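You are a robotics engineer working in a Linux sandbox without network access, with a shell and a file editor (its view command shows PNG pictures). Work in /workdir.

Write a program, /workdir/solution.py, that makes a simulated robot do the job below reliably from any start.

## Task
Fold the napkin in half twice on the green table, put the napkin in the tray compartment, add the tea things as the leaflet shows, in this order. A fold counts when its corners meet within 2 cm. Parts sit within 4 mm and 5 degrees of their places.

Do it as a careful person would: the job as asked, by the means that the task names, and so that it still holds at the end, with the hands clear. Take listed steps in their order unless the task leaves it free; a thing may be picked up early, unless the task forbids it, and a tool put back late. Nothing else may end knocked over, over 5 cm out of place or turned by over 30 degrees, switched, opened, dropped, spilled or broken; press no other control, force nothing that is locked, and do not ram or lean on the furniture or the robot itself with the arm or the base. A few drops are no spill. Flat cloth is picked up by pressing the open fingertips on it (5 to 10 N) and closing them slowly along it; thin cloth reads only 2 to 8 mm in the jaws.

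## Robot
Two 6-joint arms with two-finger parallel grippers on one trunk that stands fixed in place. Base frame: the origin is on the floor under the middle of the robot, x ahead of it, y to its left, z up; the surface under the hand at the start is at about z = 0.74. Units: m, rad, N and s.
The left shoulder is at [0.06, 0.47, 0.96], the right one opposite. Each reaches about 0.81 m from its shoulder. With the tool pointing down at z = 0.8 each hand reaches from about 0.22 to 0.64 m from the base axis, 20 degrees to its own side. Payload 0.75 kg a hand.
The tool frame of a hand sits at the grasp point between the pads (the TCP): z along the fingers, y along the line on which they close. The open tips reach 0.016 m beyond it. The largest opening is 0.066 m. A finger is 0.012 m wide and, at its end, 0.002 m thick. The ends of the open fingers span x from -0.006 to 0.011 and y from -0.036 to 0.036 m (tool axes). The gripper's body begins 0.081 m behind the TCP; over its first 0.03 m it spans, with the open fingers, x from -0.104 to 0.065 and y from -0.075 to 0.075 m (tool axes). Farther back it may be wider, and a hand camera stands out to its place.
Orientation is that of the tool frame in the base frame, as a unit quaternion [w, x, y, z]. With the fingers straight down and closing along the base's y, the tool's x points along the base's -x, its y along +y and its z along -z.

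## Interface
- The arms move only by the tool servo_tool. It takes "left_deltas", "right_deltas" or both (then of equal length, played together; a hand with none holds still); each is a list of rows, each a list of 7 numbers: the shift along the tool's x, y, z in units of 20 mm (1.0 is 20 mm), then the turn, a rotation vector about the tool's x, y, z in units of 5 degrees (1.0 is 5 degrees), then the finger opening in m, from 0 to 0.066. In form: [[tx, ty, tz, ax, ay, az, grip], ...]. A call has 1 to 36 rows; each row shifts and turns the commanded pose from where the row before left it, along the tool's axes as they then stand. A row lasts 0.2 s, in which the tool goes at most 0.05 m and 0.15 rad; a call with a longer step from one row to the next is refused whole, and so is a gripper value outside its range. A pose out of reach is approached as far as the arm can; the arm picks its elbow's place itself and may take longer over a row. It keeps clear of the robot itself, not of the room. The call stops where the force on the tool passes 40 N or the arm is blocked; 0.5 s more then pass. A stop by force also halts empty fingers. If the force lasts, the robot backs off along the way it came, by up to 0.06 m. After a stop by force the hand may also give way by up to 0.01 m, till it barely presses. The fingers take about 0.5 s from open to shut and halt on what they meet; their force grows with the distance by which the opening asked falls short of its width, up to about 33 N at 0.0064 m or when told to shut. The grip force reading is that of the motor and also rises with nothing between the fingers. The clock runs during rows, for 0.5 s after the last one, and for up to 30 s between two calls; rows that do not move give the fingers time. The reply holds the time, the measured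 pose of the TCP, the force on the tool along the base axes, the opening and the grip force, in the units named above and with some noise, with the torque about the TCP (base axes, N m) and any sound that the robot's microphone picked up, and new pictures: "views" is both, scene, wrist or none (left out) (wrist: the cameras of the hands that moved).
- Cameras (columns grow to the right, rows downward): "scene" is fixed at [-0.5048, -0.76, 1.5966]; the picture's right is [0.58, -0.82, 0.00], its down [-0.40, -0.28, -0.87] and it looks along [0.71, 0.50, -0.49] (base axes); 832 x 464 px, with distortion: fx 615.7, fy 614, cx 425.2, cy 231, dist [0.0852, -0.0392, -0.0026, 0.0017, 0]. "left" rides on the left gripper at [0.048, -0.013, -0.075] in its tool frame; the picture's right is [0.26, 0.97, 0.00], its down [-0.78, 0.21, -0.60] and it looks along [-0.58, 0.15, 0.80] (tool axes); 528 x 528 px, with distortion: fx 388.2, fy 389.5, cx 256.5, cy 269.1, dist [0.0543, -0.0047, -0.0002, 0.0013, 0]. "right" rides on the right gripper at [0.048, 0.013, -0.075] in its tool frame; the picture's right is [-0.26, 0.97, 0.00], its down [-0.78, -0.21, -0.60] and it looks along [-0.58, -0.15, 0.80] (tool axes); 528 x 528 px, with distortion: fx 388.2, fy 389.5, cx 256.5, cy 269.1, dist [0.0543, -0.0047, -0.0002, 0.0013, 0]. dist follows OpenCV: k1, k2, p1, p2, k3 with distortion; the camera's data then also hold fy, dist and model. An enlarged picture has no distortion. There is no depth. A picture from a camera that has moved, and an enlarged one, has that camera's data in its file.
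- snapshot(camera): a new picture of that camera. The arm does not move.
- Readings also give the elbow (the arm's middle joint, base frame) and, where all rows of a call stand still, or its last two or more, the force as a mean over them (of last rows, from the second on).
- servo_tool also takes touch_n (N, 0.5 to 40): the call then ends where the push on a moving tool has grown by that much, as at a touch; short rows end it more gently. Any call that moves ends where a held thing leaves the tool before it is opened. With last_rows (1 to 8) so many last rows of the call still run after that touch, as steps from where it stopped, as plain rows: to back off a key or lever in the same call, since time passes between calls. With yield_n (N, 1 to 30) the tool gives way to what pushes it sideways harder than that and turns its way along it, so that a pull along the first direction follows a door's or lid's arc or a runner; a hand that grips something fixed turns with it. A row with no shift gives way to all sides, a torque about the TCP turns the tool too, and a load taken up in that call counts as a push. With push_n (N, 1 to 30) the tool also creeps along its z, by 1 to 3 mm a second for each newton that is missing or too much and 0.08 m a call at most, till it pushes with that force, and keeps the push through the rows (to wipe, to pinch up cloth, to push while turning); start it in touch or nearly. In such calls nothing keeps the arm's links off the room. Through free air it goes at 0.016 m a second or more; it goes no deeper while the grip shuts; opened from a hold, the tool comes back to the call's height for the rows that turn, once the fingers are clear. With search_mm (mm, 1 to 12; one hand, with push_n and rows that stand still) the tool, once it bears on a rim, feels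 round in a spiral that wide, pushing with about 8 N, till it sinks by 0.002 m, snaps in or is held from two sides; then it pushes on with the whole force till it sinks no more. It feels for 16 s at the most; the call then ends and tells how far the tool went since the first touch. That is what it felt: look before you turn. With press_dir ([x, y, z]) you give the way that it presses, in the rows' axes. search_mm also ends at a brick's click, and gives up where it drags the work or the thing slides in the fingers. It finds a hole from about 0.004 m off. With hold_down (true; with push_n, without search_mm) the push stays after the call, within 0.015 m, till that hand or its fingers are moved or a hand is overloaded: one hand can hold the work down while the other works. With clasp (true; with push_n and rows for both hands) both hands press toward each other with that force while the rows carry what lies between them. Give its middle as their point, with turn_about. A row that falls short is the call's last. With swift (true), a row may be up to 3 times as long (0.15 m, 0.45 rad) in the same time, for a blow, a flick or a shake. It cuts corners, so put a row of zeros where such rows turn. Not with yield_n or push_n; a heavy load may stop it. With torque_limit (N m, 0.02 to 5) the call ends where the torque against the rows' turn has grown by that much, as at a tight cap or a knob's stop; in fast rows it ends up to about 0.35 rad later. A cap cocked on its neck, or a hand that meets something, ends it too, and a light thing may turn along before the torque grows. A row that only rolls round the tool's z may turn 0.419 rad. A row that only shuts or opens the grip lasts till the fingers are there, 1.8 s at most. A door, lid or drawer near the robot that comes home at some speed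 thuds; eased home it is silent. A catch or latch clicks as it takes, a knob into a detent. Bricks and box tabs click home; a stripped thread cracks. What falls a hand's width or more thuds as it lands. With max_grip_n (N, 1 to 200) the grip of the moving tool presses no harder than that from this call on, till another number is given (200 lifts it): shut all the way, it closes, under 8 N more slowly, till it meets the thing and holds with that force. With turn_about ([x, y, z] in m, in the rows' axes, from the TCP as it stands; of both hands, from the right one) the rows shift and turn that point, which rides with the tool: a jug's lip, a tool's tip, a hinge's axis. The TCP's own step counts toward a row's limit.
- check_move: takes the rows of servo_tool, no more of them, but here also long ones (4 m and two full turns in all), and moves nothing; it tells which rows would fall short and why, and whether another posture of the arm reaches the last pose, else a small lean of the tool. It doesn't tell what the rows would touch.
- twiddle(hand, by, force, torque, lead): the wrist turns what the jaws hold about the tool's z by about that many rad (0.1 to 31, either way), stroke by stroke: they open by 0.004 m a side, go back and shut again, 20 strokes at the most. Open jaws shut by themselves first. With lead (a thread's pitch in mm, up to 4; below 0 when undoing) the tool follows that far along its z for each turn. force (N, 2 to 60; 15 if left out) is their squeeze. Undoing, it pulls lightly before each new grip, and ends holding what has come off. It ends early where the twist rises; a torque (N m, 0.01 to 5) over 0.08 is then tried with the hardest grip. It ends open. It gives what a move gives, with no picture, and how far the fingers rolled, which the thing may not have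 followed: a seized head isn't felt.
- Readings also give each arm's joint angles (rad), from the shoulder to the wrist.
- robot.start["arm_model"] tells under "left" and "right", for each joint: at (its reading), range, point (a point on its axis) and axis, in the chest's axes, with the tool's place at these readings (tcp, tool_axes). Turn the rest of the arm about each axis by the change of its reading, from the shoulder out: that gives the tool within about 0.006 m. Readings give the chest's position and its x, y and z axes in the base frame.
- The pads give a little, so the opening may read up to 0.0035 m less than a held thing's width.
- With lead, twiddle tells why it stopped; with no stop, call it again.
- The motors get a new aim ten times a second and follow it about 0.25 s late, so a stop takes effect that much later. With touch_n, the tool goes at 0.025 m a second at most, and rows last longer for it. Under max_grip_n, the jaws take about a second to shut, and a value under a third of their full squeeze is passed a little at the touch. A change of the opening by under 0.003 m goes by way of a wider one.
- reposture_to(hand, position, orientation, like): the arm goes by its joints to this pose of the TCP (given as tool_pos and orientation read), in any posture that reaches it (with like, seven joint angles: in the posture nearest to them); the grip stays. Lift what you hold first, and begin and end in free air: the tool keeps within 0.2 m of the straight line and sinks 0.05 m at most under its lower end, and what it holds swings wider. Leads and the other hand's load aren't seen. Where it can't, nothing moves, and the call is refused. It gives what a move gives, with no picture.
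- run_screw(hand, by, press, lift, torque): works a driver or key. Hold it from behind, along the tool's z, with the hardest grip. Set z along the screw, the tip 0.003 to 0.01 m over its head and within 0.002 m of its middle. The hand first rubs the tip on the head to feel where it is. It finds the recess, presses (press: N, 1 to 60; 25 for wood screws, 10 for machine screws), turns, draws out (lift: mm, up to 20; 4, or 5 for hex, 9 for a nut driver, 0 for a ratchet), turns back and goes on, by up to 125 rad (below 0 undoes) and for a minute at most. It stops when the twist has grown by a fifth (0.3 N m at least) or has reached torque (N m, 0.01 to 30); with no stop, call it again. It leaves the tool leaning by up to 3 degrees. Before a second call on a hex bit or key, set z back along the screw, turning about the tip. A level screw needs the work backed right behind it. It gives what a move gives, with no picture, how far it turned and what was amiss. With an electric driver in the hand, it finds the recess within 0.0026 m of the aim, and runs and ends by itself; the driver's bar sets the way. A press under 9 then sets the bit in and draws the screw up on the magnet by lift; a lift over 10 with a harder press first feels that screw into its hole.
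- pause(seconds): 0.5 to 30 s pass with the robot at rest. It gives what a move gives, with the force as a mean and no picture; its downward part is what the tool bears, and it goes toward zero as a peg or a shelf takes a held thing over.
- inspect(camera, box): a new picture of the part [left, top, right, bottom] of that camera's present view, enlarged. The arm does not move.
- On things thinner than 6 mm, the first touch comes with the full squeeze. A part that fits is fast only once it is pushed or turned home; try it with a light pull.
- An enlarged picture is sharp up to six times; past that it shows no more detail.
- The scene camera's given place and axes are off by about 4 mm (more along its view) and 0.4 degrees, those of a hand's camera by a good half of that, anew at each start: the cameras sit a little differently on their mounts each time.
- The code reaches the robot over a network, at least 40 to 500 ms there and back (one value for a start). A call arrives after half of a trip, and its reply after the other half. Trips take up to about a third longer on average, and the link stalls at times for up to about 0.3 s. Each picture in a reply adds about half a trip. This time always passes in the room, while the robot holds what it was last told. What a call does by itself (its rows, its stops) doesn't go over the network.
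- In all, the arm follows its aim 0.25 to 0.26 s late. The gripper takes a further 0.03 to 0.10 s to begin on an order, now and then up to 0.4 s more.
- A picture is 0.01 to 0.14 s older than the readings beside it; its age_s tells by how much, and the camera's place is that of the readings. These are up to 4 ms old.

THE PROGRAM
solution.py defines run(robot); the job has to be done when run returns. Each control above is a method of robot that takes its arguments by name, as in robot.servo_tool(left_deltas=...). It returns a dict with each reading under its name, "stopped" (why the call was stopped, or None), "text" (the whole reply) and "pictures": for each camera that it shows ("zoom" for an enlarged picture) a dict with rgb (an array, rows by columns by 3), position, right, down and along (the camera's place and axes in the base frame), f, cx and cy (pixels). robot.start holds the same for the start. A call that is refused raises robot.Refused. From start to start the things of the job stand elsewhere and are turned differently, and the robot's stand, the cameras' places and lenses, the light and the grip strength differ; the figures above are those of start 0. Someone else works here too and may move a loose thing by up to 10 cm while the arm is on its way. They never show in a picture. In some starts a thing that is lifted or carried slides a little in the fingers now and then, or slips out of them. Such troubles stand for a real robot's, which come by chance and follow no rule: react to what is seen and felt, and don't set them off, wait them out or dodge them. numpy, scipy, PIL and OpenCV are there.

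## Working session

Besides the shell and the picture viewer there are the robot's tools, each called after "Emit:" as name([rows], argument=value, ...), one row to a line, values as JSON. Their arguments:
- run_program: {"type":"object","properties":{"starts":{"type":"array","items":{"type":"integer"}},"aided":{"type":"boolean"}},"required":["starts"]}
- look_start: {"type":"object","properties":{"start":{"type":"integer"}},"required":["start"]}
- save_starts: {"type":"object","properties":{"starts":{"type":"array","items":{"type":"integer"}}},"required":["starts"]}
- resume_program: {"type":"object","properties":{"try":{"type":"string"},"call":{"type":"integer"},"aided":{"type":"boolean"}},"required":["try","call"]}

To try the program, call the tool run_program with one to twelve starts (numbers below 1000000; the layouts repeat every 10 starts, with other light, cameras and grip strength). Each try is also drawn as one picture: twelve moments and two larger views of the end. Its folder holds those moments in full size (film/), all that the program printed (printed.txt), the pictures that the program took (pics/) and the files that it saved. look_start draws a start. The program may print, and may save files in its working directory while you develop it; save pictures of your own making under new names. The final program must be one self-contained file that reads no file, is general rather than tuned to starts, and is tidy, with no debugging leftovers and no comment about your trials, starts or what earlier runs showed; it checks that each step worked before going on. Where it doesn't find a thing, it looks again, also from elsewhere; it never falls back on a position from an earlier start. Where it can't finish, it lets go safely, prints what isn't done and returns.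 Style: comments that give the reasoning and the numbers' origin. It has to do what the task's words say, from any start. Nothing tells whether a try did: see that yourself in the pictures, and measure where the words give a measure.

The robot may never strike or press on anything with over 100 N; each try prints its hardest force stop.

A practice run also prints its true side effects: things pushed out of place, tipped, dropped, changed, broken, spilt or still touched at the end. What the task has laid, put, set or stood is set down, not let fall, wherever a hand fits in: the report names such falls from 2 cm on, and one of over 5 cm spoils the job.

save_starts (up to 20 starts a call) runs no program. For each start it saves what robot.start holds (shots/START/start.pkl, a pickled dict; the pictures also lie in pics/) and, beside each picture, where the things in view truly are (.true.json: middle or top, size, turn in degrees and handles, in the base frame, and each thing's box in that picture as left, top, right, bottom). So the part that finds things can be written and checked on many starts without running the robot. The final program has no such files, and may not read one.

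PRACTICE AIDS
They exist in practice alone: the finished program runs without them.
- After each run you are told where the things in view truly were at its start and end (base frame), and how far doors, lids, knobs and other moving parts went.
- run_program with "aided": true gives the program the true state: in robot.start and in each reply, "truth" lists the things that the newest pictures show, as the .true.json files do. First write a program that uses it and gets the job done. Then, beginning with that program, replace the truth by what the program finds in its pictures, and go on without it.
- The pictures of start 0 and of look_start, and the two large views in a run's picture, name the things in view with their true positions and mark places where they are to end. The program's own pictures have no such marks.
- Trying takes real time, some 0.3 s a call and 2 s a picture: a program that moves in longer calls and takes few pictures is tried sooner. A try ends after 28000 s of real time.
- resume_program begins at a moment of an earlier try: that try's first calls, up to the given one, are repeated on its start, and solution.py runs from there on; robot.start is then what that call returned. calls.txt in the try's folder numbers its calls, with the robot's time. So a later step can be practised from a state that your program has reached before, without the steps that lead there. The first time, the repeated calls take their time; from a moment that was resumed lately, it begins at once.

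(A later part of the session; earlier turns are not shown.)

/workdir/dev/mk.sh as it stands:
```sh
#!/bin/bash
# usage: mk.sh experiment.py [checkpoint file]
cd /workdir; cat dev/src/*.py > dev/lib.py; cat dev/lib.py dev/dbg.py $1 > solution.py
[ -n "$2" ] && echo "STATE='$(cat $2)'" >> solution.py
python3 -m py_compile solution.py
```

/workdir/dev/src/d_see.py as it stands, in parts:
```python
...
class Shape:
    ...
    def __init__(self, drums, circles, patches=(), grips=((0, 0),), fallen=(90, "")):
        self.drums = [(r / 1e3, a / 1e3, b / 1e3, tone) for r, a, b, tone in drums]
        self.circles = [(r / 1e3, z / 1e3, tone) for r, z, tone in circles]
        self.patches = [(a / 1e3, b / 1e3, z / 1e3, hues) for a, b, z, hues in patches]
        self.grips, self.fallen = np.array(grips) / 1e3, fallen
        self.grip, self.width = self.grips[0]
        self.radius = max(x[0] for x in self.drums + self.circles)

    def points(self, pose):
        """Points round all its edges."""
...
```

```bash
cd /workdir/dev; cat src/e_tray.py src/f_napkin.py
```

```text
# ---------------------------------------------------------------- the tray

TRAY_SIZE = np.array([0.34, 0.25])
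TRAY_RIM, TRAY_FLOOR = 0.024, 0.006      # heights above the table
# Places from the tray's middle, x toward the recesses, measured in pictures from above.
COMPARTMENT, COMPARTMENT_SIDE = (-0.048, 0.0), 0.23
RECESSES = {"left": (0.118, 0.085), "middle": (0.118, 0.0), "right": (0.118, -0.08)}


class Tray:
    """The tray's middle on the table, its heading, and the view that showed it there."""

    def __init__(self, middle, heading, view):
        self.middle, self.heading, self.view = middle, heading, view

    def point(self, place, height=0.0):
        return self.middle + place[0] * along(self.heading) + place[1] * along(self.heading + 90) + height * UP

    def place(self, points):
        return (points - self.middle) @ np.array([along(self.heading), along(self.heading + 90)]).T

    def distance(self, points):
        """How far points lie outside the tray, seen from above; below 0 inside."""
        return (np.abs(self.place(points)) - TRAY_SIZE / 2).max(-1)


def largest_patch(mask):
    """The outline of the largest connected patch, as cells; None if there is none to speak of."""
    contours = cv2.findContours(mask.astype(np.uint8), cv2.RETR_EXTERNAL, cv2.CHAIN_APPROX_NONE)[0]
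    return max((c[:, 0] for c in contours if cv2.contourArea(c) > 500), key=cv2.contourArea, default=None)


def find_tray(rig, before=None):
    """Look for the tray with the right hand, from elsewhere each time it isn't seen whole."""
    arm = rig.right
    sweep = [at_height(arm.shoulder + 0.43 * along(angle), rig.table) for angle in (20, 0, 45, -20)]
    around = before.middle if before else sweep.pop(0)
    for heading in (10, -15, 35, 10, -15, 35):
        rig.go({arm: [arm.stretched(around - 0.12 * along(heading) + 0.265 * UP, attitude(heading, -10))]},
               speed=0.2, grip=OPEN, rest=2)
        view = rig.look(arm.name)
        grid = Grid(around + TRAY_RIM * UP, 0.4, 0.002)
        pixels = view.project(grid.points())
        patch = largest_patch(view.sample(pixels, coloured(view, "wood")) > 0.5)
        if patch is None:
            around = sweep.pop(0) if sweep else around
            continue
        cell, size, angle = cv2.minAreaRect(patch)
        around = at_height(grid.point(cell), rig.table)
        if np.abs(np.sort(size)[::-1] * grid.step - TRAY_SIZE).max() < 0.02:
            # The empty recesses lie in shade, which tells the tray's two ends apart.
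            def shade(tray):
                rims = np.array([tray.point(place, TRAY_RIM) for place in RECESSES.values()])[:, None]
                inner, outer = (view.sample(view.project(rims + r * ring(24)), view.logs) for r in (0.021, 0.038))
                return np.median(outer - inner)
            heading = angle + 90 * (size[0] < size[1])
            both = [Tray(around, wrap(heading + back), view) for back in (0, 180)]
            return min(both, key=lambda t: abs(wrap(t.heading - before.heading)) if before else -shade(t))
    raise Trouble("the tray was not found")


# ---------------------------------------------------------------- the napkin
#
# Pinching crumples this cloth, so corners are never pinched. Both hands pinch the line of the
# fold and lift it until the halves hang side by side, which brings their corners together.
# Then they draw it along while they lower it, so that it comes to lie from the corners on.

NAPKIN = 0.32                            # its side
TOE = np.array([0.008, 0.0, 0.0156])     # the corner of a fingertip that a leaning hand stands on


class Cloth:
    """The smallest rectangle round the napkin, and the views that show it there."""

    def __init__(self, grid, outline, views):
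        cell, size, angle = cv2.minAreaRect(outline)
        self.outline = points = grid.point(outline)
        self.views = views
        # The far corners are the ones that have to meet, and they lie flat, unlike a fold.
        left, right = (points[np.argsort(points @ along(wrap(angle, 90) + a))[-5:]].mean(0) for a in (45, -45))
        self.heading = bearing(left - right) - 90 if max(size) * grid.step > 0.25 else wrap(angle, 90)
        self.ahead, self.left = along(self.heading), along(self.heading + 90)
        self.depth, self.width = (np.ptp(points @ way) for way in (self.ahead, self.left))
        self.middle, self.far = grid.point(cell), (left + right) / 2
        self.fill = cv2.contourArea(cv2.convexHull(outline)) / (size[0] * size[1])

    def folds(self):
        """How often it has been neatly folded in half; None if it lies any other way.

        A fold's ridge takes up as much as 3 cm of a half; corners 2 cm apart add 1 cm to it."""
        sides = np.array([self.depth, self.width])
        whole, halved = np.abs(sides - NAPKIN + 0.01) < 0.03, np.abs(sides - NAPKIN / 2 + 0.012) < 0.026
        return int(halved.sum()) if (whole | halved).all() and self.fill > 0.85 else None


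def outline_cloth(views, middle):
    """The napkin as these views show it on the level of this point, or None."""
    grid = Grid(middle, 0.33, 0.001)
    pixels = [view.project(grid.points()) for view in views]

    def shown(hues, brightness):
        return np.array([view.sample(p, coloured(view, hues) * view.clear * (view.rgb[..., 1] > brightness)) > 0.5
                         for view, p in zip(views, pixels)])

    seen = shown(" ".join(HUES), -1)
    ground = cv2.morphologyEx(np.uint8(shown("table wood", 60).any(0)), cv2.MORPH_OPEN, grid.disc(0.006))
    if not ground.any():
        return None
    on_table = cv2.fillConvexPoly(0 * ground, cv2.convexHull(cv2.findNonZero(ground)), 1)
    # What stands up from the table lands elsewhere in each view, so all of them have to agree.
    white = (shown("grey", 100) | ~seen).all(0) * seen.any(0) * on_table
    # Closing bridges the 6 mm stripe that parts the hem from the rest.
    white = cv2.morphologyEx(white, cv2.MORPH_CLOSE, grid.disc(0.014))
    printed = shown("yellow lime pink", 0).any(0)
    best, most = None, 400
    for contour in cv2.findContours(white, cv2.RETR_EXTERNAL, cv2.CHAIN_APPROX_NONE)[0]:
        # The leaflet is white, too, but has far less colour on it.
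        if cv2.contourArea(contour) > 4000:
            count = printed[cv2.fillPoly(0 * white, [contour], 1) > 0].sum()
            if count > most:
                best, most = Cloth(grid, contour[:, 0], views), count
    return best


def find_cloth(rig, around):
    """Look at the napkin on the table from both sides, till it is in the middle of the views."""
    cloth = None
    for aside in ((0, 0, 0), (0.08, 0, 0), (-0.08, 0.1, 0), (0, -0.2, 0)):
        around = cloth.middle if cloth else around + aside
        rig.go({arm: [arm.stretched(around + [-0.05, 0.18 * SIDE[name], 0.24], attitude(-78 * SIDE[name]))]
                for name, arm in rig.arms.items()}, speed=0.2, grip=OPEN, rest=2)
        cloth = outline_cloth([rig.look(name) for name in rig.arms], around)
        if cloth and norm(cloth.middle - around) < 0.05:
            return cloth
    raise Trouble("the napkin was not found")


def find_table_edge(cloth):
    """How near the robot (x) the table is seen to reach in front of the napkin."""
    xs = np.arange(cloth.middle[0] - cloth.depth / 2 - 0.012, 0.1, -0.002)
    points = np.array([[[x, cloth.middle[1] + y, cloth.middle[2]] for y in np.linspace(-0.25, 0.25, 51)] for x in xs])
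    green = sum(view.sample(view.project(points), coloured(view, "table") * view.clear * (view.rgb[..., 1] > 70))
                for view in cloth.views)
    return xs[max(np.argmin(np.r_[green.sum(1) > 1.5, False]) - 1, 0)]


def print_shift(cloth, view, point):
    """By how much a hand close above sees the print round a point off where it was surveyed.

    That is the hand's own error here. None if the print doesn't match: it has been moved."""
    grid = Grid(point, 0.1, 0.001)
    images, seen = (np.array(x) for x in zip(*[v.from_above(grid) for v in cloth.views + [view]]))
    hues = np.array([cv2.GaussianBlur(np.diff(np.log(image + 8)), (0, 0), 1.5) for image in images])
    before = (hues[:-1] * seen[:-1, ..., None]).sum(0) / np.maximum(seen[:-1].sum(0), 1)[..., None]
    inner = np.s_[10:-10, 10:-10]
    usable = seen[-1] & (cv2.erode(np.uint8(seen[:-1].any(0)), grid.disc(0.02)) > 0)
    match = np.nan_to_num(cv2.matchTemplate(np.float32(before), hues[-1][inner], cv2.TM_CCOEFF_NORMED,
                                            mask=np.uint8(usable[inner])), posinf=0, neginf=0)
    _, best, _, cell = cv2.minMaxLoc(cv2.resize(match, None, fx=5, fy=5, interpolation=cv2.INTER_LANCZOS4))
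    shift = np.r_[10 - (np.array(cell) - 2) / 5, 0] * grid.step
    NOTE("match", view.camera, best, shift)
    return shift if best > 0.6 and np.abs(shift).max() < 0.009 else None


def on_toe(point, axes):
    return point - axes @ TOE, axes


def pinch(rig, holds, single, sweep=None):
    """From just above, pinch the cloth at each hand's (point, axes); returns whether all hold.

    single says that it is one layer. The hands shift by sweep, if given, while their jaws close."""
    def shifted(shift):
        return {arm: on_toe(point + shift, axes) for arm, (point, axes) in holds.items()}

    rig.trim(shifted(0.008 * UP), 0.001, 3)
    rig.move({arm: [pose] for arm, pose in shifted(0).items()}, speed=0.03, free=False)
    opening, force = max(arm.grip for arm in holds), 8
    for _ in range(5):
        rig.press(holds, force)
        rows = max(1, round(max(arm.width for arm in holds) / (0.011 if sweep is None else 0.008)))
        # The robot may take the sliding cloth for a thing that is lost, or friction for a blow.
        if not rig.fingers(holds, 0.0065 * single, rows, int(sweep is not None),
                           None if sweep is None else shifted(sweep)):
            break
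        force *= 0.8
    # Jaws that shut while they rub on the table stall at a few newtons, and a single layer
    # would slide in them. More layers have to be clamped at once, or the inner ones drop out.
    rig.press(holds, 0, rest=2 - single)
    if single:
        rig.fingers(holds, 0, rest=1)
    NOTE("pinch", [(arm.width, arm.squeeze) for arm in holds])
    if min(arm.width for arm in holds) > 0.0008:  # a doubled layer reads 1.4 mm or more
        return True
    rig.press(holds, force)
    rig.fingers(holds, opening, rows=4)  # pressing, which spreads the cloth again
    rig.press(holds, 0)
    return False


def fold(rig, cloth, holds, opening, shift, run):
    """Fold along the line through the holds. That line is laid down over the run, shifted by shift.

    Returns False, with the napkin not lifted, if it has been moved or could not be pinched."""
    def over(height):
        return {arm: [arm.stretched(point + height * UP, axes, TOE, hinge)] for arm, (point, axes) in holds.items()}

    def path(*stations):
        return {arm: [arm.stretched(point + shift + (share - 1) * run + height * UP,
                                    turn(hinge * np.radians(roll)) @ axes, TOE, hinge)
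                      for share, height, roll in stations] for arm, (point, axes) in holds.items()}

    hinge = np.cross(UP, unit(run))
    hang = (NAPKIN - opening) / 2 - 0.005  # what lay under and between the fingers is in the jaws
    # The hems have to graze the table till they trail; landing steeply, they fold under.
    # The hands roll over, so that the ridge in their jaws comes to lie as well.
    lift = path((0, hang + 0.018, 25))
    lay = path((0.1, hang + 0.006, 25), (0.46, hang - 0.014, 25), (0.68, hang - 0.04, 25),
               (0.86, 0.048, 25), (1, 0.008, 25))
    leave = path((1.06, 0.04, 25), (1.03, 0.09, 5))

    rig.go(over(0.04), grip=opening, speed=0.1, rest=2)
    for arm, (point, axes) in holds.items():
        error = print_shift(cloth, rig.look(arm.name), point)
        if error is None:
            return False
        holds[arm] = point + error, axes
    rig.go(over(0.016), speed=0.1, rest=1)
    if not pinch(rig, holds, cloth.folds() == 0):
        rig.go(over(0.06), speed=0.07)
        return False
    rig.go({arm: rise + lift[arm] for arm, rise in over(0.08).items()}, speed=0.07, rest=2)
    NOTE("up", [(arm.width, arm.squeeze) for arm in holds])
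    rig.go(lay, speed=0.06, rest=1)
    NOTE("down", [(arm.width, arm.squeeze) for arm in holds])
    rig.fingers(holds, 0.02, rows=2)  # any wider, and the fingers would push the layers apart
    rig.go(leave, speed=0.08)
    return True


def fold_first(rig, cloth):
    """Fold the far half onto the near one; returns where the napkin then is."""
    # The second fold needs both hands on one line, so the half is laid midway between the
    # shoulders, and as near them as the table's edge and the robot's platform (0.31 m) allow.
    end = np.array([max(find_table_edge(cloth) + 0.03, 0.315), 0, rig.table])
    holds = {}
    for name, arm in rig.arms.items():
        point = cloth.middle + SIDE[name] * (cloth.width / 2 - 0.045) * cloth.left
        heading = cloth.heading - 90 * SIDE[name]
        holds[arm] = point, attitude(heading, max(12, arm.least_lean([point + 0.08 * UP], heading) or 0))
    rig.go({arm: [arm.stretched(point + 0.12 * UP, axes)] for arm, (point, axes) in holds.items()})
    done = fold(rig, cloth, holds, 0.045, end - cloth.middle, -0.27 * cloth.ahead)
    return end + [0.07, 0, 0] if done else cloth.middle


def fold_second(rig, cloth):
    """Fold the left half onto the right one; returns where the napkin then is."""
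    far, near = (cloth.far - inset * cloth.ahead for inset in (0.028, 0.122))
    # With 33 degrees more lean, the near hand's camera box fits under the far hand's body.
    lean = min(rig.right.least_lean([far + 0.02 * UP], cloth.heading) or 0, 15)
    holds = {rig.right: (far, attitude(cloth.heading, lean)), rig.left: (near, attitude(cloth.heading, lean + 33))}
    beside = on_toe(near + [0, 0.22, 0.16], holds[rig.left][1])
    rig.go({rig.left: [beside]}, speed=0.2)
    rig.go({rig.right: [rig.right.stretched(far + 0.06 * UP, holds[rig.right][1], TOE, cloth.ahead)]})
    rig.go({rig.left: [on_toe(near + [-0.015, 0, 0.06], holds[rig.left][1])]})
    # Only jaws opened all the way gather up enough of the inner layer to hold it.
    end = np.array([cloth.middle[0], -0.075, rig.table])
    done = fold(rig, cloth, holds, OPEN, end - cloth.middle, -0.23 * cloth.left)
    p, axes = rig.left.pose()
    rig.go({rig.left: [(p + [-0.015, 0, 0.01], axes), beside]})
    p, axes = rig.right.pose()
    rig.go({rig.right: [(p + [0, -0.12, 0.08], axes)]})
    return end + 0.065 * cloth.left if done else cloth.middle


def fold_napkin(rig, around):
    """Fold the napkin twice; returns it as it then lies."""
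    for _ in range(7):
        cloth = find_cloth(rig, around)
        NOTE("cloth", cloth.middle, cloth.heading, cloth.depth, cloth.width, cloth.fill, cloth.folds())
        if cloth.folds() == 2:
            return cloth
        if cloth.folds() is None:
            raise Trouble("the napkin lies neither flat nor neatly folded")
        around = (fold_first, fold_second)[cloth.folds()](rig, cloth)
    raise Trouble("the napkin could not be pinched")


def draw_napkin(rig, cloth, tray):
    """Take the folded napkin by the edge of its last fold and draw it into the compartment."""
    arm = rig.right

    def held(point, roll):
        return arm.stretched(point, turn(cloth.ahead * np.radians(roll)) @ attitude(cloth.heading), TOE, cloth.ahead)

    # Held 2 cm toward the first fold, which joins the layers, the napkin trails without fanning out.
    edge = cloth.middle - cloth.width / 2 * cloth.left - 0.02 * cloth.ahead
    edge[2] = rig.table + 0.002 + TRAY_FLOOR * (tray.distance(edge) < 0)
    rig.go({arm: [held(edge + 0.01 * cloth.left + 0.06 * UP, 6)]}, grip=OPEN, rest=2)
    view = rig.look(arm.name)
    insets = np.arange(-0.02, 0.025, 0.001)
    across = edge + insets[:, None, None] * cloth.left + np.linspace(-0.008, 0.008, 9)[:, None] * cloth.ahead
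    bare = view.sample(view.project(across), coloured(view, "table wood")).mean(1)
    NOTE("edge", insets[0] + 0.001 * bare.sum())
    if not 5 < bare.sum() < 40 or print_shift(cloth, view, cloth.middle + 0.003 * UP) is None:
        return
    # One finger pins all four layers 27 mm from the edge and stays there, so they don't shear.
    # The other, rolled down onto the table, sweeps the fold up against it.
    grip, sweep = edge + (insets[0] + 0.001 * bare.sum() + 0.0085) * cloth.left, 0.0175 * cloth.left
    rig.go({arm: [held(grip + 0.014 * UP, 6)]}, speed=0.1, grip=0.035, rest=1)
    if pinch(rig, {arm: (grip, held(grip, 6)[1])}, False, sweep):
        grip = grip + sweep
        end = tray.point(COMPARTMENT, TRAY_FLOOR) + at_height(grip - cloth.middle, 0) - 0.006 * (cloth.ahead + cloth.left)
        way = end - grip
        # Kept low, most of the napkin stays lying, so that its layers don't fall open.
        rig.go({arm: [held(grip + share * way + height * UP, 30)
                      for share, height in ((0.07, 0.023), (0.3, 0.038), (0.93, 0.033), (1, 0.008))]},
               speed=0.07, rest=1)
        NOTE("down", arm.width, arm.squeeze)
        rig.fingers([arm], 0.016, rows=2)
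        rig.go({arm: [held(end - 0.03 * cloth.left + height * UP, roll) for height, roll in ((0.04, 30), (0.12, 0))]},
               speed=0.1)
    else:
        rig.go({arm: [held(grip + 0.1 * UP, 0)]}, speed=0.1)


def stow_napkin(rig, cloth):
    """Put the folded napkin in the compartment; returns the tray."""
    rig.park(rig.left)
    tray = find_tray(rig)
    for _ in range(4):
        draw_napkin(rig, cloth, tray)
        tray = find_tray(rig, tray)
        floor = tray.point(COMPARTMENT, TRAY_FLOOR)
        seen = outline_cloth([tray.view], floor)
        if seen and tray.distance(seen.middle) < 0:
            cloth = seen
            NOTE("stowed", cloth.middle - floor, cloth.heading, cloth.depth, cloth.width, cloth.fill, cloth.folds())
            if cloth.folds() != 2:
                raise Trouble("the napkin came undone on its way into the tray")
            if np.abs(tray.place(cloth.outline) - COMPARTMENT).max() < COMPARTMENT_SIDE / 2 + 0.004:
                return tray
        else:
            cloth = find_cloth(rig, at_height(cloth.middle, rig.table))
            rig.park(rig.left)
    raise Trouble("the napkin could not be put in the compartment")
```

```bash
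cd /workdir/dev; cat src/g_tea.py; cat var.sh dbg.py
```

```text
# ---------------------------------------------------------------- the tea things
#
# Only the right hand reaches the tray. What it can't reach, the left hand first sets down
# between the arms. A thing is put down with the lean of the hand with which it was taken.

# In the leaflet's order: what each thing goes into, how deep, and the radius that has to enter.
LEAFLET = {"beaker": ("left", 0.018, 0.030), "strainer": ("beaker", 0.05, 0.0225),
           "panda lid": ("strainer", 0.007, 0.0237), "caddy": ("middle", 0.018, 0.025),
           "sugar pot": ("right", 0.018, 0.024), "sugar lid": ("sugar pot", 0.0045, 0.02)}
PAD = np.array([0.0025, 0.0, 0.005])     # midway between the pads' middles, in tool axes
# Where the left hand looks over its side from (mirrored for the right): x and y from its
# shoulder, and heading. Each was chosen to show the most that the fingers hide in those before.
LOOKOUTS = [(0.3, -0.2, 0), (0.3, -0.1, -75), (0.35, -0.05, -15), (0.3, -0.35, -15), (0.45, -0.2, -105)]


def hand_points(opening):
    """Points all over the hand, in tool axes."""
    solids = [(FINGER + [0, opening / 2, 0]) * [1, side, 1] for side in (1, -1)] + [box_corners(*b) for b in HAND]
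    return np.concatenate([np.linspace(a, b, 2 + int(norm(b - a) / 0.02))
                           for corners in solids for a, b in combinations(corners, 2)])


def holding(hold, axes, foot, up=UP):
    """The tool's pose, turned from axes as little as may be, that puts the held thing so."""
    hinge = np.cross(axes @ hold[1][:, 2], up)
    axes = turn(unit(hinge) * np.arcsin(norm(hinge))) @ axes
    return foot - axes @ hold[0], axes


def backed(pose, by=0.05):
    """The pose drawn back along the fingers, from where the camera shows what they will take."""
    return pose[0] - by * pose[1][:, 2], pose[1]


class TeaSet:
    """Keeps track of the tray and the tea things, and moves the things."""

    def __init__(self, rig, tray, middle):
        self.rig, self.tray = rig, tray
        self.middle = middle     # a place on the table that both hands reach
        self.things = {}         # the pose of each thing as last seen
        self.done = []

    def room(self, points, without=None):
        """How far the points stay from the tray and from the things, but for one."""
        room = np.maximum(self.tray.distance(points), points[:, 2] - self.rig.table - TRAY_RIM).min()
        for name, (foot, _) in self.things.items():
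            off_axis, z = np.linalg.norm((points - foot)[:, :2], axis=1), points[:, 2] - foot[2]
            for radius, _, top, _ in SHAPES[name].drums * (name != without):
                room = min(room, np.maximum(off_axis - radius, z - top).min())
        return room

    def others(self, name):
        return [(SHAPES[other], pose) for other, pose in self.things.items() if other != name]

    def travel(self, arm, goal, name=None, hold=None, **options):
        """Go up, across and down to a pose, no higher than clears everything by 14 mm."""
        points, start = hand_points(max(arm.width, options.get("grip", 0))), arm.pose()
        if hold:
            points = np.r_[points, hold[0] + SHAPES[name].radius * ring(16) @ hold[1].T]
        count = steps_between(start, goal, 0.015, 0.15)
        for z in min(start[0][2], goal[0][2]) + np.arange(0, 0.15, 0.005):
            ends = [(at_height(p, max(z, p[2])), r) for p, r in (start, goal)]
            way = np.concatenate([p + points @ r.T for p, r in (between(*ends, k / count) for k in range(count + 1))])
            if min(self.room(way, name), way[:, 2].min() - self.rig.table) > 0.014:
                break
        path = [end for end, pose in zip(ends, (start, goal)) if z > pose[0][2] + 0.002] + [goal]
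        self.rig.go({arm: path}, speed=0.12 if hold else 0.2, rest=1, **options)

    def to_lookout(self, arm, number=0):
        """Go to a lookout; returns the middle of what it shows."""
        (x, y, heading), side = LOOKOUTS[number], SIDE[arm.name]
        place = at_height(arm.shoulder + [x, side * y, 0], self.rig.table)
        if norm(arm.pose()[0] - place - 0.3 * UP) > 0.02:
            self.travel(arm, (place + 0.3 * UP, attitude(side * heading, -15)), grip=OPEN)
        return place + 0.15 * along(side * heading)

    def survey(self):
        """Find all things that aren't yet in their places, from as many lookouts as it takes."""
        missing = [name for name in LEAFLET if name not in self.done]
        wanted = missing[0]
        for arm in self.rig.arms.values():
            for number in range(len(LOOKOUTS)):
                middle = self.to_lookout(arm, number)
                view = self.rig.look(arm.name)
                for name in list(missing):
                    pose = find_shape(view, SHAPES[name], middle, 0.34)
                    if pose:
                        self.things[name] = find_face(view, pose) if name == "panda lid" else pose
                        missing.remove(name)
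                NOTE("survey", missing)
                # A later thing that stays hidden is kept clear of where it was last seen.
                if not missing or wanted not in missing and number >= 2:
                    return
            self.to_lookout(arm)
        raise Trouble(f"the {wanted} was not found standing")

    def handover_place(self, name):
        """The free place nearest to the middle."""
        places = [self.middle + [x, y, 0] for x in (0, 0.03, 0.06) for y in np.arange(-0.06, 0.07, 0.02)]
        return max(places, key=lambda p: min(self.room(p[None], name), 0.075) - 0.3 * norm(p - self.middle))

    def seat(self, name):
        """Where the thing's foot belongs."""
        holder, depth, _ = LEAFLET[name]
        if holder in RECESSES:
            return self.tray.point(RECESSES[holder], TRAY_RIM - depth)
        return self.things[holder][0] + (SHAPES[holder].height - depth) * UP

    def twist(self, name, axes):
        """By how many degrees a thing with these axes has to turn: the panda faces the compartment."""
        return wrap(self.tray.heading + 180 - bearing(axes[:, 0])) if name == "panda lid" else 0.0

    def plan(self, arm, name, place):
        """The tool's axes for taking the thing and for putting it on the place; None if out of reach."""
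        shape, (foot, own) = SHAPES[name], self.things[name]
        points = hand_points(min(shape.width + 0.018, OPEN))

        def cost(foot, heading, lean):
            """In mm of room lacking round the hand; a degree of lean counts 0.1, of wrist turn 0.04."""
            axes = attitude(heading, lean)
            grip = foot + shape.grip * UP - axes @ PAD
            # Lifting takes some reach, and a stretched elbow reads its friction as a large force.
            if not all(arm.reaches(grip + spare, axes) for spare in (0.02 * along(arm.outward(foot)), 0.08 * UP)):
                return np.inf
            lacking = max(0, 12 - 1e3 * self.room(grip + points @ axes.T, name))
            return lacking + 0.1 * lean + 0.04 * abs(heading - arm.outward(foot))

        takes = arm.outward(foot) + np.arange(-90, 91, 15)
        puts = arm.outward(place) + np.arange(-90, 91, 15)
        puts += wrap(takes[0] + self.twist(name, own) - puts[0], 15)
        askew = 0.2 * np.abs(wrap(puts - takes[:, None] - self.twist(name, own))) * (name == "panda lid")
        best, least = None, np.inf
        for lean in range(5, 56, 5):
            if least < 0.2 * lean:
                break
            costs = np.add.outer([cost(foot, h, lean) for h in takes], [cost(place, h, lean) for h in puts]) + askew
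            if costs.min() < least:
                j, k = np.unravel_index(costs.argmin(), costs.shape)
                best, least = (attitude(takes[j], lean), attitude(puts[k], lean)), costs.min()
        NOTE("plan", arm.name, name, least, best and [(round(bearing(-a[:, 0])), round(np.degrees(np.arccos(-a[2, 2])))) for a in best])
        return best

    def measure(self, arm, name, spread):
        """Look where the thing is, close to where it should be; returns whether it is there."""
        view = self.rig.look(arm.name)
        pose, shown, fit = refit(view, SHAPES[name], self.things[name], spread, self.others(name))
        NOTE("measure", name, pose[0] - self.things[name][0], np.degrees(pose[1][:2, 2]).round(1), shown, fit)
        if shown < 0.4 or fit < 0.45:
            return False
        self.things[name] = find_face(view, pose) if name == "panda lid" else pose
        return True

    def take(self, arm, name, axes):
        """Grip the thing; returns its pose in the tool's frame, or None if it is no longer there."""
        rig, shape = self.rig, SHAPES[name]

        def grip():
            foot, own = self.things[name]
            return foot + shape.grip * own[:, 2] - axes @ PAD, axes

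        self.travel(arm, backed(grip()), grip=OPEN)
        if not self.measure(arm, name, UPRIGHT if self.tray.distance(self.things[name][0]) > 0 else LOOSE):
            return None
        rig.fingers([arm], min(shape.width + 0.018, OPEN), rows=2, rest=0, poses={arm: backed(grip(), 0.04)})
        rig.go({arm: [grip()]}, speed=0.05, rest=1)
        if norm(arm.pose()[0] - grip()[0]) < 0.009:  # else a finger has landed on something
            rig.trim({arm: grip()}, 0.0016, 1)
            rig.fingers([arm], shape.width - 0.009, rows=3)
        NOTE("gripped", arm.width, arm.squeeze, arm.pose()[0] - grip()[0])
        if abs(arm.width + 0.0015 - shape.width) > 0.003:  # the pads give by about 1.5 mm
            self.release(arm, name)
            return None
        (p, r), (foot, own) = arm.pose(), self.things[name]
        return (foot - p) @ r - [0, (grip()[0] - p) @ r[:, 1], 0], r.T @ own  # the jaws centre it

    def release(self, arm, name):
        """Open the jaws and draw the hand back."""
        arm.push = 0.0
        self.rig.fingers([arm], min(SHAPES[name].width + 0.018, OPEN), rows=3, rest=1, poses={arm: arm.pose()})
        self.rig.go({arm: [backed(arm.pose())]}, speed=0.07, rest=1)

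    def check_hold(self, arm, name, hold):
        """Look how the thing sits in the jaws now; returns that (None if it is lost), and the view."""
        if arm.width < SHAPES[name].width - 0.007:
            return None, None
        view, (p, r) = self.rig.look(arm.name), arm.pose()
        pose, shown, fit = refit(view, SHAPES[name], (p + r @ hold[0], r @ hold[1]), LOOSE)
        NOTE("hold", name, (pose[0] - p) @ r - hold[0], np.degrees(turn_of(r.T @ pose[1] @ hold[1].T)).round(1), shown, fit)
        return (((pose[0] - p) @ r, r.T @ pose[1]) if fit > 0.4 else hold), view

    def lower(self, arm, name, hold, path):
        """Go down the path slowly, and press until the thing bears; returns where its foot is."""
        self.rig.move({arm: path}, speed=0.02, free=False)
        self.rig.press([arm], 6)  # enough to overcome the joints' friction
        p, r = arm.pose()
        self.things[name] = p + r @ hold[0], holding(hold, r, p)[1] @ hold[1]
        return self.things[name][0]

    def set_down(self, arm, name, hold, axes, place):
        """Stand the held thing on the table; returns False if it was lost on the way."""
        self.travel(arm, holding(hold, axes, place + 0.016 * UP), name, hold)
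        hold, _ = self.check_hold(arm, name, hold)
        if hold:
            foot = self.lower(arm, name, hold, [holding(hold, axes, place + z * UP) for z in (0.01, 0)])
            NOTE("set", foot - place)
            foot[2] = place[2]
            self.release(arm, name)
        return bool(hold)

    def hand_over(self, name):
        """Set the thing down between the arms with the left hand; returns whether it is there."""
        arm, place = self.rig.left, self.handover_place(name)
        plan = self.plan(arm, name, place)
        if not plan:
            raise Trouble(f"the {name} is out of reach")
        hold = self.take(arm, name, plan[0])
        return bool(hold) and self.set_down(arm, name, hold, plan[1], place)

    def find_seat(self, name, view):
        """Measure in this view where the thing's foot belongs; returns whether its holder shows."""
        holder, depth, _ = LEAFLET[name]
        shape = {**SHAPES, **RECESS_SHAPES}[holder]
        foot = self.seat(name) - (shape.circles[0][1] - depth) * UP
        pose, shown, fit = refit(view, shape, (foot, np.eye(3)), UPRIGHT, self.others(holder))
        NOTE("seat", name, pose[0] - foot, shown, fit)
        if shown < 0.25 or fit < 0.45:
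            return False
        if holder in RECESSES:
            self.tray.middle = self.tray.middle + pose[0] - foot
        else:
            self.things[holder] = pose
        return True

    def insert(self, name, hold, axes):
        """Put the held thing into its holder. Returns the hold, None if lost, and whether it is in.

        The play is under a millimetre, less than the arm's accuracy. So the thing comes tilted
        and 3 mm too far: its near edge dips in, which centres it sideways. It is drawn back till
        that edge meets the wall, and only then stood upright."""
        rig, arm, shape = self.rig, self.rig.right, SHAPES[name]
        _, depth, radius = LEAFLET[name]
        axes = turn(UP * np.radians(np.clip(self.twist(name, axes @ hold[1]), -15, 15))) @ axes
        ahead, aside = unit(at_height(-axes[:, 0], 0)), axes[:, 1]

        def station(forward, height, tilt, across=0.0):
            foot = self.seat(name) + forward * ahead + across * aside + max(depth + height, -0.002) * UP
            return holding(hold, axes, foot, turn(-aside * np.radians(tilt)) @ UP)

        def merit(pose):
            points = np.r_[hand_points(shape.width), hold[0] + shape.radius * ring(16) @ hold[1].T]
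            return arm.reaches(*pose) + min(self.room(pose[0] + points @ pose[1].T, name), 0.012)

        # The held thing hides the holder, except from beside it, with the holder's mouth
        # 8 mm to the camera's side of the fingers.
        p, r = station(0, 0.02, 9)
        forward = (0.008 - (self.seat(name) + depth * UP - p) @ r[:, 0]) / -(ahead @ r[:, 0])
        self.travel(arm, max((station(forward, 0.02, 9, side * (2 * shape.radius + 0.01)) for side in (-1, 1)), key=merit),
                    name, hold)
        hold, view = self.check_hold(arm, name, hold)
        if not hold:
            return None, False
        p, r = arm.pose()
        self.things[name] = p + r @ hold[0], r @ hold[1]
        if not self.find_seat(name, view):
            return hold, False
        # The strainer has play enough, and a lid's brim allows no more than 7 degrees.
        tilt = 0 if depth > 0.03 else 9 if depth > 0.01 else 7
        beyond = 0.003 * bool(tilt)
        over = station(beyond, radius * np.sin(np.radians(tilt)) + 0.007, tilt)
        rig.go({arm: [station(beyond, 0.02, tilt), over]}, speed=0.08, rest=1)
        rig.trim({arm: over}, 0.0013, 2)
        NOTE("over", arm.pose()[0] - over[0])
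        WATCH2(rig, name, self.seat(name), "over")
        foot = self.lower(arm, name, hold, [station(beyond, -0.004, tilt), station(-beyond, -0.005, tilt),
                                            station(-beyond / 2, -0.01, 0), station(0, -depth, 0)])
        NOTE("in", foot - self.seat(name), arm.force)
        if (foot - self.seat(name))[2] < max(0.0035, depth / 2):
            return hold, True
        rig.press([arm], 0)
        return hold, False

    def put_in(self, name, plan):
        """Put the thing in its place with the right hand; returns whether it sits there."""
        arm = self.rig.right
        hold = self.take(arm, name, plan[0])
        for _ in range(3):
            hold, inside = self.insert(name, hold, plan[1]) if hold else (None, False)
            if not hold:
                return False
            if inside:
                self.release(arm, name)
                there = self.measure(arm, name, LOOSE)
                foot, own = self.things[name]
                off = foot - self.seat(name)
                NOTE("sits", off, np.degrees(own[:2, 2]).round(1), self.twist(name, own))
                WATCH2(self.rig, name, self.seat(name), "end")
                return there and norm(off[:2]) < 0.0035 and off[2] < 0.005 and norm(own[:2, 2]) < np.radians(3.5)
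        # The holder isn't where it was, or doesn't take the thing: free the hand and look anew.
        place = self.handover_place(name)
        self.set_down(arm, name, hold, turn(UP * np.radians(arm.outward(place) - bearing(-plan[1][:, 0]))) @ plan[1], place)
        self.to_lookout(arm)
        self.tray = find_tray(self.rig, self.tray)
        for placed in self.done:
            self.things[placed] = self.seat(placed), self.things[placed][1]
        return False

    def add(self, name):
        """Bring one thing to its place, looking anew after whatever goes wrong."""
        known = False
        for _ in range(8):
            if not known:
                self.survey()
            plan = self.plan(self.rig.right, name, self.seat(name))
            if plan:
                self.to_lookout(self.rig.left)
                if self.put_in(name, plan):
                    self.done.append(name)
                    return
                # If it only sits badly, it is taken again from there.
                known = norm(self.things[name][0] - self.seat(name)) < 0.02 and self.measure(self.rig.right, name, LOOSE)
            else:
                known = self.hand_over(name)
        raise Trouble(f"the {name} could not be put in its place")
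#!/bin/bash
# var.sh body.py "PAR dict" [ckpt] ["'run',call"]
cd /workdir; (cat dev/hooks.py $1; echo "PAR=$2"; [ -n "$4" ] && echo "REPLAY=($4)") > /tmp/exp.py; dev/mk.sh /tmp/exp.py $3

# ======== development harness (not part of the final program)
import pickle as _pk, base64 as _b64, zlib as _zl, time as _tm, traceback as _tb, sys as _sys
np.set_printoptions(precision=4, suppress=True, linewidth=200)
class Rec:
    def __init__(s, robot):
        s._r = robot; s.start = robot.start; s.Refused = robot.Refused; s.n = 0; s.truth = {}; s.clock = 0
        s._old = []
        if globals().get('REPLAY'):
            with open('/workdir/runs/%s/calls.pkl' % REPLAY[0], 'rb') as f: s._old = [_pk.load(f) for _ in range(REPLAY[1] + 1)]
            s.start = s._undump(0)
        s._f = open('calls.pkl', 'wb'); s._dump(('start', {}, dict(s.start))); s._see(s.start)
    def _undump(s, n):
        r = dict(s._old[n][2]); r['pictures'] = {k: {**p, 'rgb': cv2.imdecode(p['rgb'], 1)} for k, p in r['pictures'].items()}; return r
    def live(s): return s.n + 1 >= len(s._old)
    def _dump(s, x):
        n, kw, r = x; r = dict(r)
        r['pictures'] = {k: {**p, 'rgb': cv2.imencode('.png', p['rgb'])[1]} for k, p in (r.get('pictures') or {}).items()}
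        _pk.dump((n, kw, r), s._f); s._f.flush()
    def _see(s, r):
        for t in r.get('truth') or []: s.truth[t['name']] = t
        s.clock = r.get('clock', s.clock)
    def __getattr__(s, name):
        def f(**kw):
            if s.live(): r = getattr(s._r, name)(**kw)
            else:
                o = s._old[s.n + 1]; r = s._undump(s.n + 1)
                assert o[0] == name and all(np.shape(o[1].get(k)) == np.shape(v) and np.allclose(o[1][k], v, atol=2e-3) for k, v in kw.items() if 'deltas' in k), 'replay differs at %d' % (s.n + 1)
            s.n += 1; s._dump((name, kw, r)); s._see(r); s.last = r
            if r.get('stopped'): LOG('STOPPED', r['stopped'])
            for l in r['text'].split('\n'):
                if 'sound' in l or 'heard' in l: LOG('SOUND', l)
            return r
        return f
REC = None; _lf = None
def LOG(*a):
    global _lf
    _lf = _lf or open('log.txt', 'w')
    print('[%d %.0fs]' % (REC.n, REC.clock), *a, file=_lf); _lf.flush()
def NOTE(*a):
    a=[round(float(x),4) if isinstance(x,(float,np.floating)) else x for x in a]
    (LOG if REC else print)(*a)
def _plain(o, skip): return {k: v for k, v in o.__dict__.items() if k not in skip}
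def CKPT(name, rig, **extra):
    d = dict(rig=_plain(rig, ('robot', 'left', 'right', 'arms', 'scene', 'go')), left=rig.left.__dict__, right=rig.right.__dict__, extra=extra,
             scene={**_plain(rig.scene, ('rgb', 'clear', 'logs', 'hues')), 'shape': rig.scene.rgb.shape}, n=REC.n, truth=REC.truth)
    open('ckpt_%s.txt' % name, 'w').write(_b64.b64encode(_zl.compress(_pk.dumps(d))).decode()); LOG('CKPT', name)
def RESTORE(text):
    d = _pk.loads(_zl.decompress(_b64.b64decode(text)))
    while REC.n < d['n']: REC.n += 1; REC._dump(('pad', {}, {}))
    REC.truth = {**d.get('truth', {}), **({} if REC._old else REC.truth)}
    rig = Rig.__new__(Rig); rig.__dict__.update(d['rig']); rig.robot = REC; rig.arms = {}
    for h in SIDE:
        a = Arm.__new__(Arm); a.__dict__.update(d[h]); setattr(rig, h, a); rig.arms[h] = a
    rig.scene = View.__new__(View); rig.scene.__dict__.update(d['scene']); rig.scene.rgb = np.zeros(d['scene']['shape'], np.float32)
    return rig, d['extra']
_look = Rig.look
def _look2(self, *a, **k):
    v = _look(self, *a, **k); v.n = REC.n
    d = _plain(v, ('rgb', 'clear', 'logs', 'hues')); d.update(white=self.white.get(v.camera), table=self.table, truth=dict(REC.truth), caller=[f.name for f in _tb.extract_stack()[-5:-1]],
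        arms={h: dict(x.__dict__) for h, x in self.arms.items()})
    with open('views.pkl', 'ab') as f: _pk.dump(d, f)
    return v
Rig.look = _look2
_settle = Arm.settle
def _settle2(a):
    miss = a.chain(a.joints)[0] - a.chain(a.goal)[0] if hasattr(a, 'goal') else np.zeros(3)
    _settle(a)
    if REC:
        with open('settle.pkl', 'ab') as f: _pk.dump((REC.n, a.name, a.joints, a.aim, a.ahead, a.bias, a.chain(a.joints)[2][2], miss), f)
Arm.settle = _settle2
def SAVE(name, img): cv2.imwrite(name + '.png', np.clip(img, 0, 255).astype(np.uint8)[..., ::-1])
def run(robot):
    global REC
    REC = Rec(robot); t0 = _tm.time()
    try: main(REC)
    except Exception: LOG(_tb.format_exc()); print(_tb.format_exc()[-150:])
    LOG('real time', _tm.time() - t0, 'cpu', _tm.process_time())
def NOTE2(*a): pass
```

```bash
cd /workdir/dev; cat hooks.py e27b.py e26b.py logs.sh f.sh off.py; cat /tmp/t11.py; ls /workdir /workdir/tries 2>/dev/null | tail -30
```

```text
def CORN(tag=''):
    t=REC.truth.get('napkin')
    if t:
        C=np.array(t['own_corners']); LOG(tag,'TRUE',C.mean(0),'top',t['top_z'],'d01,02,03,12,13,23',(1000*np.linalg.norm(C[:,None]-C,axis=2)[np.triu_indices(4,1)]).round(),((C-C.mean(0))[:,:2]*1e3).round().astype(int).tolist())
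def TOPS(views,c,tag,half=0.2):
    g=Grid(c,half,half/300); L=[v.from_above(g) for v in views]; im=L[-1][0].copy(); im[~L[-1][1]]=L[0][0][~L[-1][1]]
    SAVE('s%03d_%s'%(REC.n,tag),np.rot90(im,1)[:,::-1])
_fc=find_cloth
def find_cloth(rig,around):
    c=_fc(rig,around); CORN(); 
    if c.folds()!=0: TOPS(c.views,c.middle,'cloth',0.12 if c.folds()==2 else 0.2)
    CKPT('n%d'%REC.n,rig,middle=c.middle); return c
_ft=find_tray
def find_tray(rig,*a):
    t=_ft(rig,*a); CORN('tray'); TOPS([t.view],t.middle,'tray'); CKPT('n%d'%REC.n,rig,tray=(t.middle,t.heading)); return t
def WATCH(rig,tag,c,hands=('left',),scene=True):
    if scene: SAVE('s%03d_%s'%(REC.n,tag),rig.look('scene',np.array(c)+UP*0.04,0.17).rgb)
    for h in hands: SAVE('s%03d_%s'%(REC.n,tag+h[0]),rig.look(h).rgb)
    C=np.array(REC.truth['napkin']['own_corners']); T=np.array([a.pose()[0]+a.pose()[1]@TOE for a in (rig.left,rig.right)])
    LOG(tag,'tips',((T-[0,0,.74])*1e3).round().astype(int).tolist(),'C',((C-[0,0,.74])*1e3).round().astype(int).tolist())
TN=dict(zip(SHAPES,['pink tea beaker','steel tea strainer','panda lid','green tea caddy','yellow sugar pot','yellow sugar lid']))
def TRUE(name):
    t=REC.truth[TN[name]]; T=REC.truth['bamboo tea tray']; return 'T %s %s tilt %s yaw %s tray %s %s'%(name,((np.array(t['centre'])-T['centre'])*1e3).round().astype(int).tolist(),t.get('tilt'),t.get('yaw'),T['centre'][:2],T.get('yaw'))
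def WATCH2(rig,name,c,tag):
    if not PAR.get('watch'): return
    SAVE('s%03d_%s'%(REC.n,tag),rig.look('scene',c+0.02*UP,0.09).rgb); LOG(tag,TRUE(name))
_rf=refit
def refit(view,shape,pose,spread,others=()):
    r=_rf(view,shape,pose,spread,others); view.dbg=None; fit_shape(view,shape,r[0],[1e-5]*5,others,.002)
    im=view.drawn=getattr(view,'drawn',view.rgb.copy())
    if view.dbg:
        for e,g in zip(*view.dbg[:2]): cv2.circle(im,tuple(int(x) for x in e.round()),2,(0,0,255) if g else (255,0,0),-1)
    cv2.imwrite('f%03d.jpg'%view.n,np.clip(im,0,255).astype(np.uint8)[...,::-1])
    nm={id(s):n for n,s in {**SHAPES,**RECESS_SHAPES}.items()}
    with open('fits.pkl','ab') as f: _pk.dump((view.n,_tb.extract_stack()[-2].name,nm[id(shape)],pose,spread,[(nm[id(s)],p) for s,p in others],r),f)
    return r
def main(robot):
    rig=Rig(robot); m=calibrate(rig)
    c=fold_napkin(rig,m)
    try: tray=stow_napkin(rig,c)
    except Trouble as e: LOG('TROUBLE',e); tray=find_tray(rig)
    tea=TeaSet(rig,tray,np.array([c.middle[0]-0.03,0,rig.table]))
    for n in list(LEAFLET)[:PAR.get('n',6)]:
        tea.add(n); LOG(TRUE(n)); CKPT('n%d'%REC.n,rig,tray=(tea.tray.middle,tea.tray.heading),things=tea.things,done=tea.done,middle=tea.middle)
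def main(robot):
    rig,ex=RESTORE(STATE); tea=TeaSet(rig,Tray(*ex['tray'],None),ex.get('middle',np.array([0.36,0,rig.table]))); tea.things=ex.get('things',{}); tea.done=ex.get('done',[])
    for n in list(LEAFLET)[len(tea.done):PAR.get('n',6)]:
        tea.add(n); LOG(TRUE(n)); CKPT('n%d'%REC.n,rig,tray=(tea.tray.middle,tea.tray.heading),things=tea.things,done=tea.done,middle=tea.middle)
#!/bin/bash
# logs.sh [grep pattern] : logs of the latest run_program call; montage of its s*.png
rm -f /tmp/a.png; cd /workdir; n=$(ls -d runs/* | tail -1 | cut -d_ -f1)
for d in ${n}_*; do echo "== $d"; grep -E "${1:-.}" $d/log.txt | grep -v '^  \|^Trace\|CKPT' | cut -c1-190 | sed 's/\b0\.\([0-9]\)/.\1/g; s/, /,/g; s/  */ /g'; done
python3 dev/mont.py ${2:-6} ${3:-300} $(ls ${n}_*/s[0-9]*${4}*.png) 2>/dev/null; true
f () 
{ 
    awk -F'[[ ]' -v a=$2 -v b=$3 '$2>=a && $2<=b' runs/$1/log.txt | grep -v CKPT | cut -c1-150 | sed 's/\b0\.\([0-9]\)/.\1/g; s/, /,/g; s/  */ /g'
}
"""offline helpers: load a run"""
import pickle, glob, sys, os, json
sys.path.insert(0,'/workdir/dev')
for _f in sorted(glob.glob('/workdir/dev/src/*.py')): exec(compile(open(_f).read(),_f,'exec'))
_lk=Rig.look
exec(open('/workdir/dev/dbg.py').read()); Rig.look=_lk
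from mont import mont
def stream(p):
    out=[]
    with open(p,'rb') as f:
        while True:
            try: out.append(pickle.load(f))
            except Exception: return out
def load_views(run, want=None):
    calls=stream(run+'/calls.pkl'); out=[]
    for d in stream(run+'/views.pkl'):
        if want and not want(d): continue
        v=View.__new__(View); v.__dict__.update(d)
        p=list(calls[d['n']][2]['pictures'].values())[0]
        v.rgb=cv2.imdecode(p['rgb'],1).astype(np.float32)/(1 if d['white'] is None else d['white']); v.clear=np.ones(v.rgb.shape[:2],np.float32)
        v.balance(1.0); rig=rig_of(v)
        for a in rig.arms.values(): a.elbow=np.array(calls[d['n']][2].get(a.name+'_elbow',getattr(a,'elbow',a.shoulder+UP*0.3)))
        rig.mask_robot(v); out.append(v)
    return out
def rig_of(v):
    rig=Rig.__new__(Rig); rig.arms={}; rig.table=v.table
    for h in SIDE:
        a=Arm.__new__(Arm); a.__dict__.update(v.arms[h]); setattr(rig,h,a); rig.arms[h]=a
    return rig
exec(open('/workdir/dev/off.py').read())
import collections,time
TN=dict(zip(SHAPES,['pink tea beaker','steel tea strainer','panda lid','green tea caddy','yellow sugar pot','yellow sugar lid']))
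R=collections.defaultdict(list); got=[]
def NOTE2(*a): got.append(a)
for d in sorted(glob.glob('/workdir/runs/050*')):
    for v in load_views(d,lambda x:x['caller'][-1]=='survey')[:12]:
        a=rig_of(v).arms[v.camera]; p,r=a.pose(); m=at_height(p+.15*unit(at_height(-r[:,0],0)),v.table)
        for n,sh in SHAPES.items():
            got.clear(); list(find_standing(v,sh,m)); T=at_height(v.truth[TN[n]]['centre'],v.table); first=True
            for pose,h,s,f in got:
                ok=norm(pose[0]-T)<.018
                if s>.4 and (first or not ok) and not (norm(pose[0]-T)<.1 and T[1]<-.03): R[n,ok].append((h,f))
                first&=not ok
        if d.endswith('36') and v.n>131:
            got.clear(); t0=time.time(); list(find_fallen(v,SHAPES['strainer'],m)); got.sort(key=lambda g:-g[3])
            print(v.n,'%.1fs'%(time.time()-t0),[(g[0][0].round(2)[:2].tolist(),round(bearing(g[0][1][:,2])),*[int(x*100) for x in g[1:]]) for g in got[:5:2]])
for k,x in sorted(R.items()):
    x=(np.array(x)*100).astype(int); x=x[np.argsort(x[:,1])]; print(k,len(x),' '.join('%d/%d'%tuple(y) for y in (x[:9] if k[1] else x[-7:])),'med',np.median(x,0))
/workdir:
__pycache__
dev
pics
runs
shots
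solution.py
start0
```

```bash
cd /workdir/dev; python3 - <<'E'
p='src/d_see.py'; s=open(p).read()
s=s.replace("""        self.radius = max(x[0] for x in self.drums + self.circles)
""","""        self.radius = max(x[0] for x in self.drums + self.circles)
        self.height = max(x[-2] for x in self.drums + self.circles)
""")
open(p,'w').write(s)
E
time python3 /tmp/t11.py
```

```text
132 0.8s [([0.53, 0.3], 15, 45, 100, 45), ([0.53, 0.3], 11, 45, 100, 43), ([0.53, 0.28], 30, 45, 100, 35)]
134 1.1s [([0.39, -0.03], -31, 53, 91, 50), ([0.4, -0.03], -44, 53, 90, 45), ([0.41, -0.04], -37, 47, 76, 39)]
136 1.0s [([0.53, 0.32], -35, 45, 100, 41), ([0.53, 0.31], -22, 45, 100, 34), ([0.42, 0.66], -179, 41, 63, 30)]
138 1.2s [([0.79, -0.04], -106, 37, 73, 47), ([0.77, -0.19], 81, 36, 53, 37), ([0.74, -0.13], -12, 36, 61, 33)]
140 0.6s [([0.39, -0.03], -31, 56, 100, 50), ([0.42, -0.1], 84, 56, 100, 33), ([0.24, -0.12], -93, 50, 42, 29)]
143 0.7s [([0.7, -0.33], -103, 39, 100, 25), ([0.66, -0.34], -46, 39, 100, 24), ([0.66, -0.34], -47, 39, 100, 22)]
145 1.0s [([0.39, -0.03], -32, 43, 100, 65), ([0.39, -0.03], -24, 43, 100, 49), ([0.69, -0.18], -170, 47, 66, 46)]
147 0.9s [([0.46, -0.66], 3, 49, 41, 31), ([0.69, -0.33], -86, 41, 100, 25), ([0.69, -0.33], -83, 41, 100, 23)]
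149 1.1s [([0.39, -0.03], -30, 55, 81, 46), ([0.38, -0.03], -31, 39, 81, 39), ([0.44, -0.07], 137, 39, 49, 34)]
151 0.9s [([0.45, -0.06], 157, 53, 100, 34), ([0.64, -0.19], -142, 55, 88, 30), ([0.63, -0.19], -135, 55, 88, 28)]
('beaker', False) 37 15/24 17/25 18/26 18/26 17/29 16/31 18/35 med [18. 21.]
('beaker', True) 13 67/71 65/73 51/80 61/80 62/81 64/81 55/81 59/81 63/81 med [61. 81.]
('caddy', False) 126 24/18 100/19 43/19 31/19 99/19 100/19 34/19 med [45.5 11. ]
('caddy', True) 39 99/73 99/74 99/75 99/75 99/75 99/76 99/76 99/76 99/76 med [99. 78.]
('panda lid', False) 78 38/45 42/46 32/47 28/47 32/47 30/51 34/58 med [36.5 21. ]
('panda lid', True) 36 69/97 55/97 71/97 81/100 88/100 81/100 81/100 87/100 83/100 med [ 83. 100.]
('strainer', False) 85 31/15 18/16 17/20 17/21 23/27 39/33 31/34 med [30.  5.]
('strainer', True) 21 46/51 77/56 55/58 75/58 81/58 28/59 26/60 34/61 37/62 med [46. 63.]
('sugar lid', False) 16 29/28 33/29 29/29 30/31 16/32 19/32 24/33 med [24.5 28. ]
('sugar lid', True) 73 80/86 64/89 86/90 27/90 86/90 73/92 78/92 51/92 78/93 med [86. 98.]
('sugar pot', False) 49 31/25 15/25 23/30 29/30 16/30 25/31 25/40 med [26. 20.]
('sugar pot', True) 61 87/79 25/82 76/82 75/82 76/83 73/83 74/83 88/83 60/83 med [81. 88.]
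real	0m58.402s
user	0m58.143s
sys	0m1.090s
```

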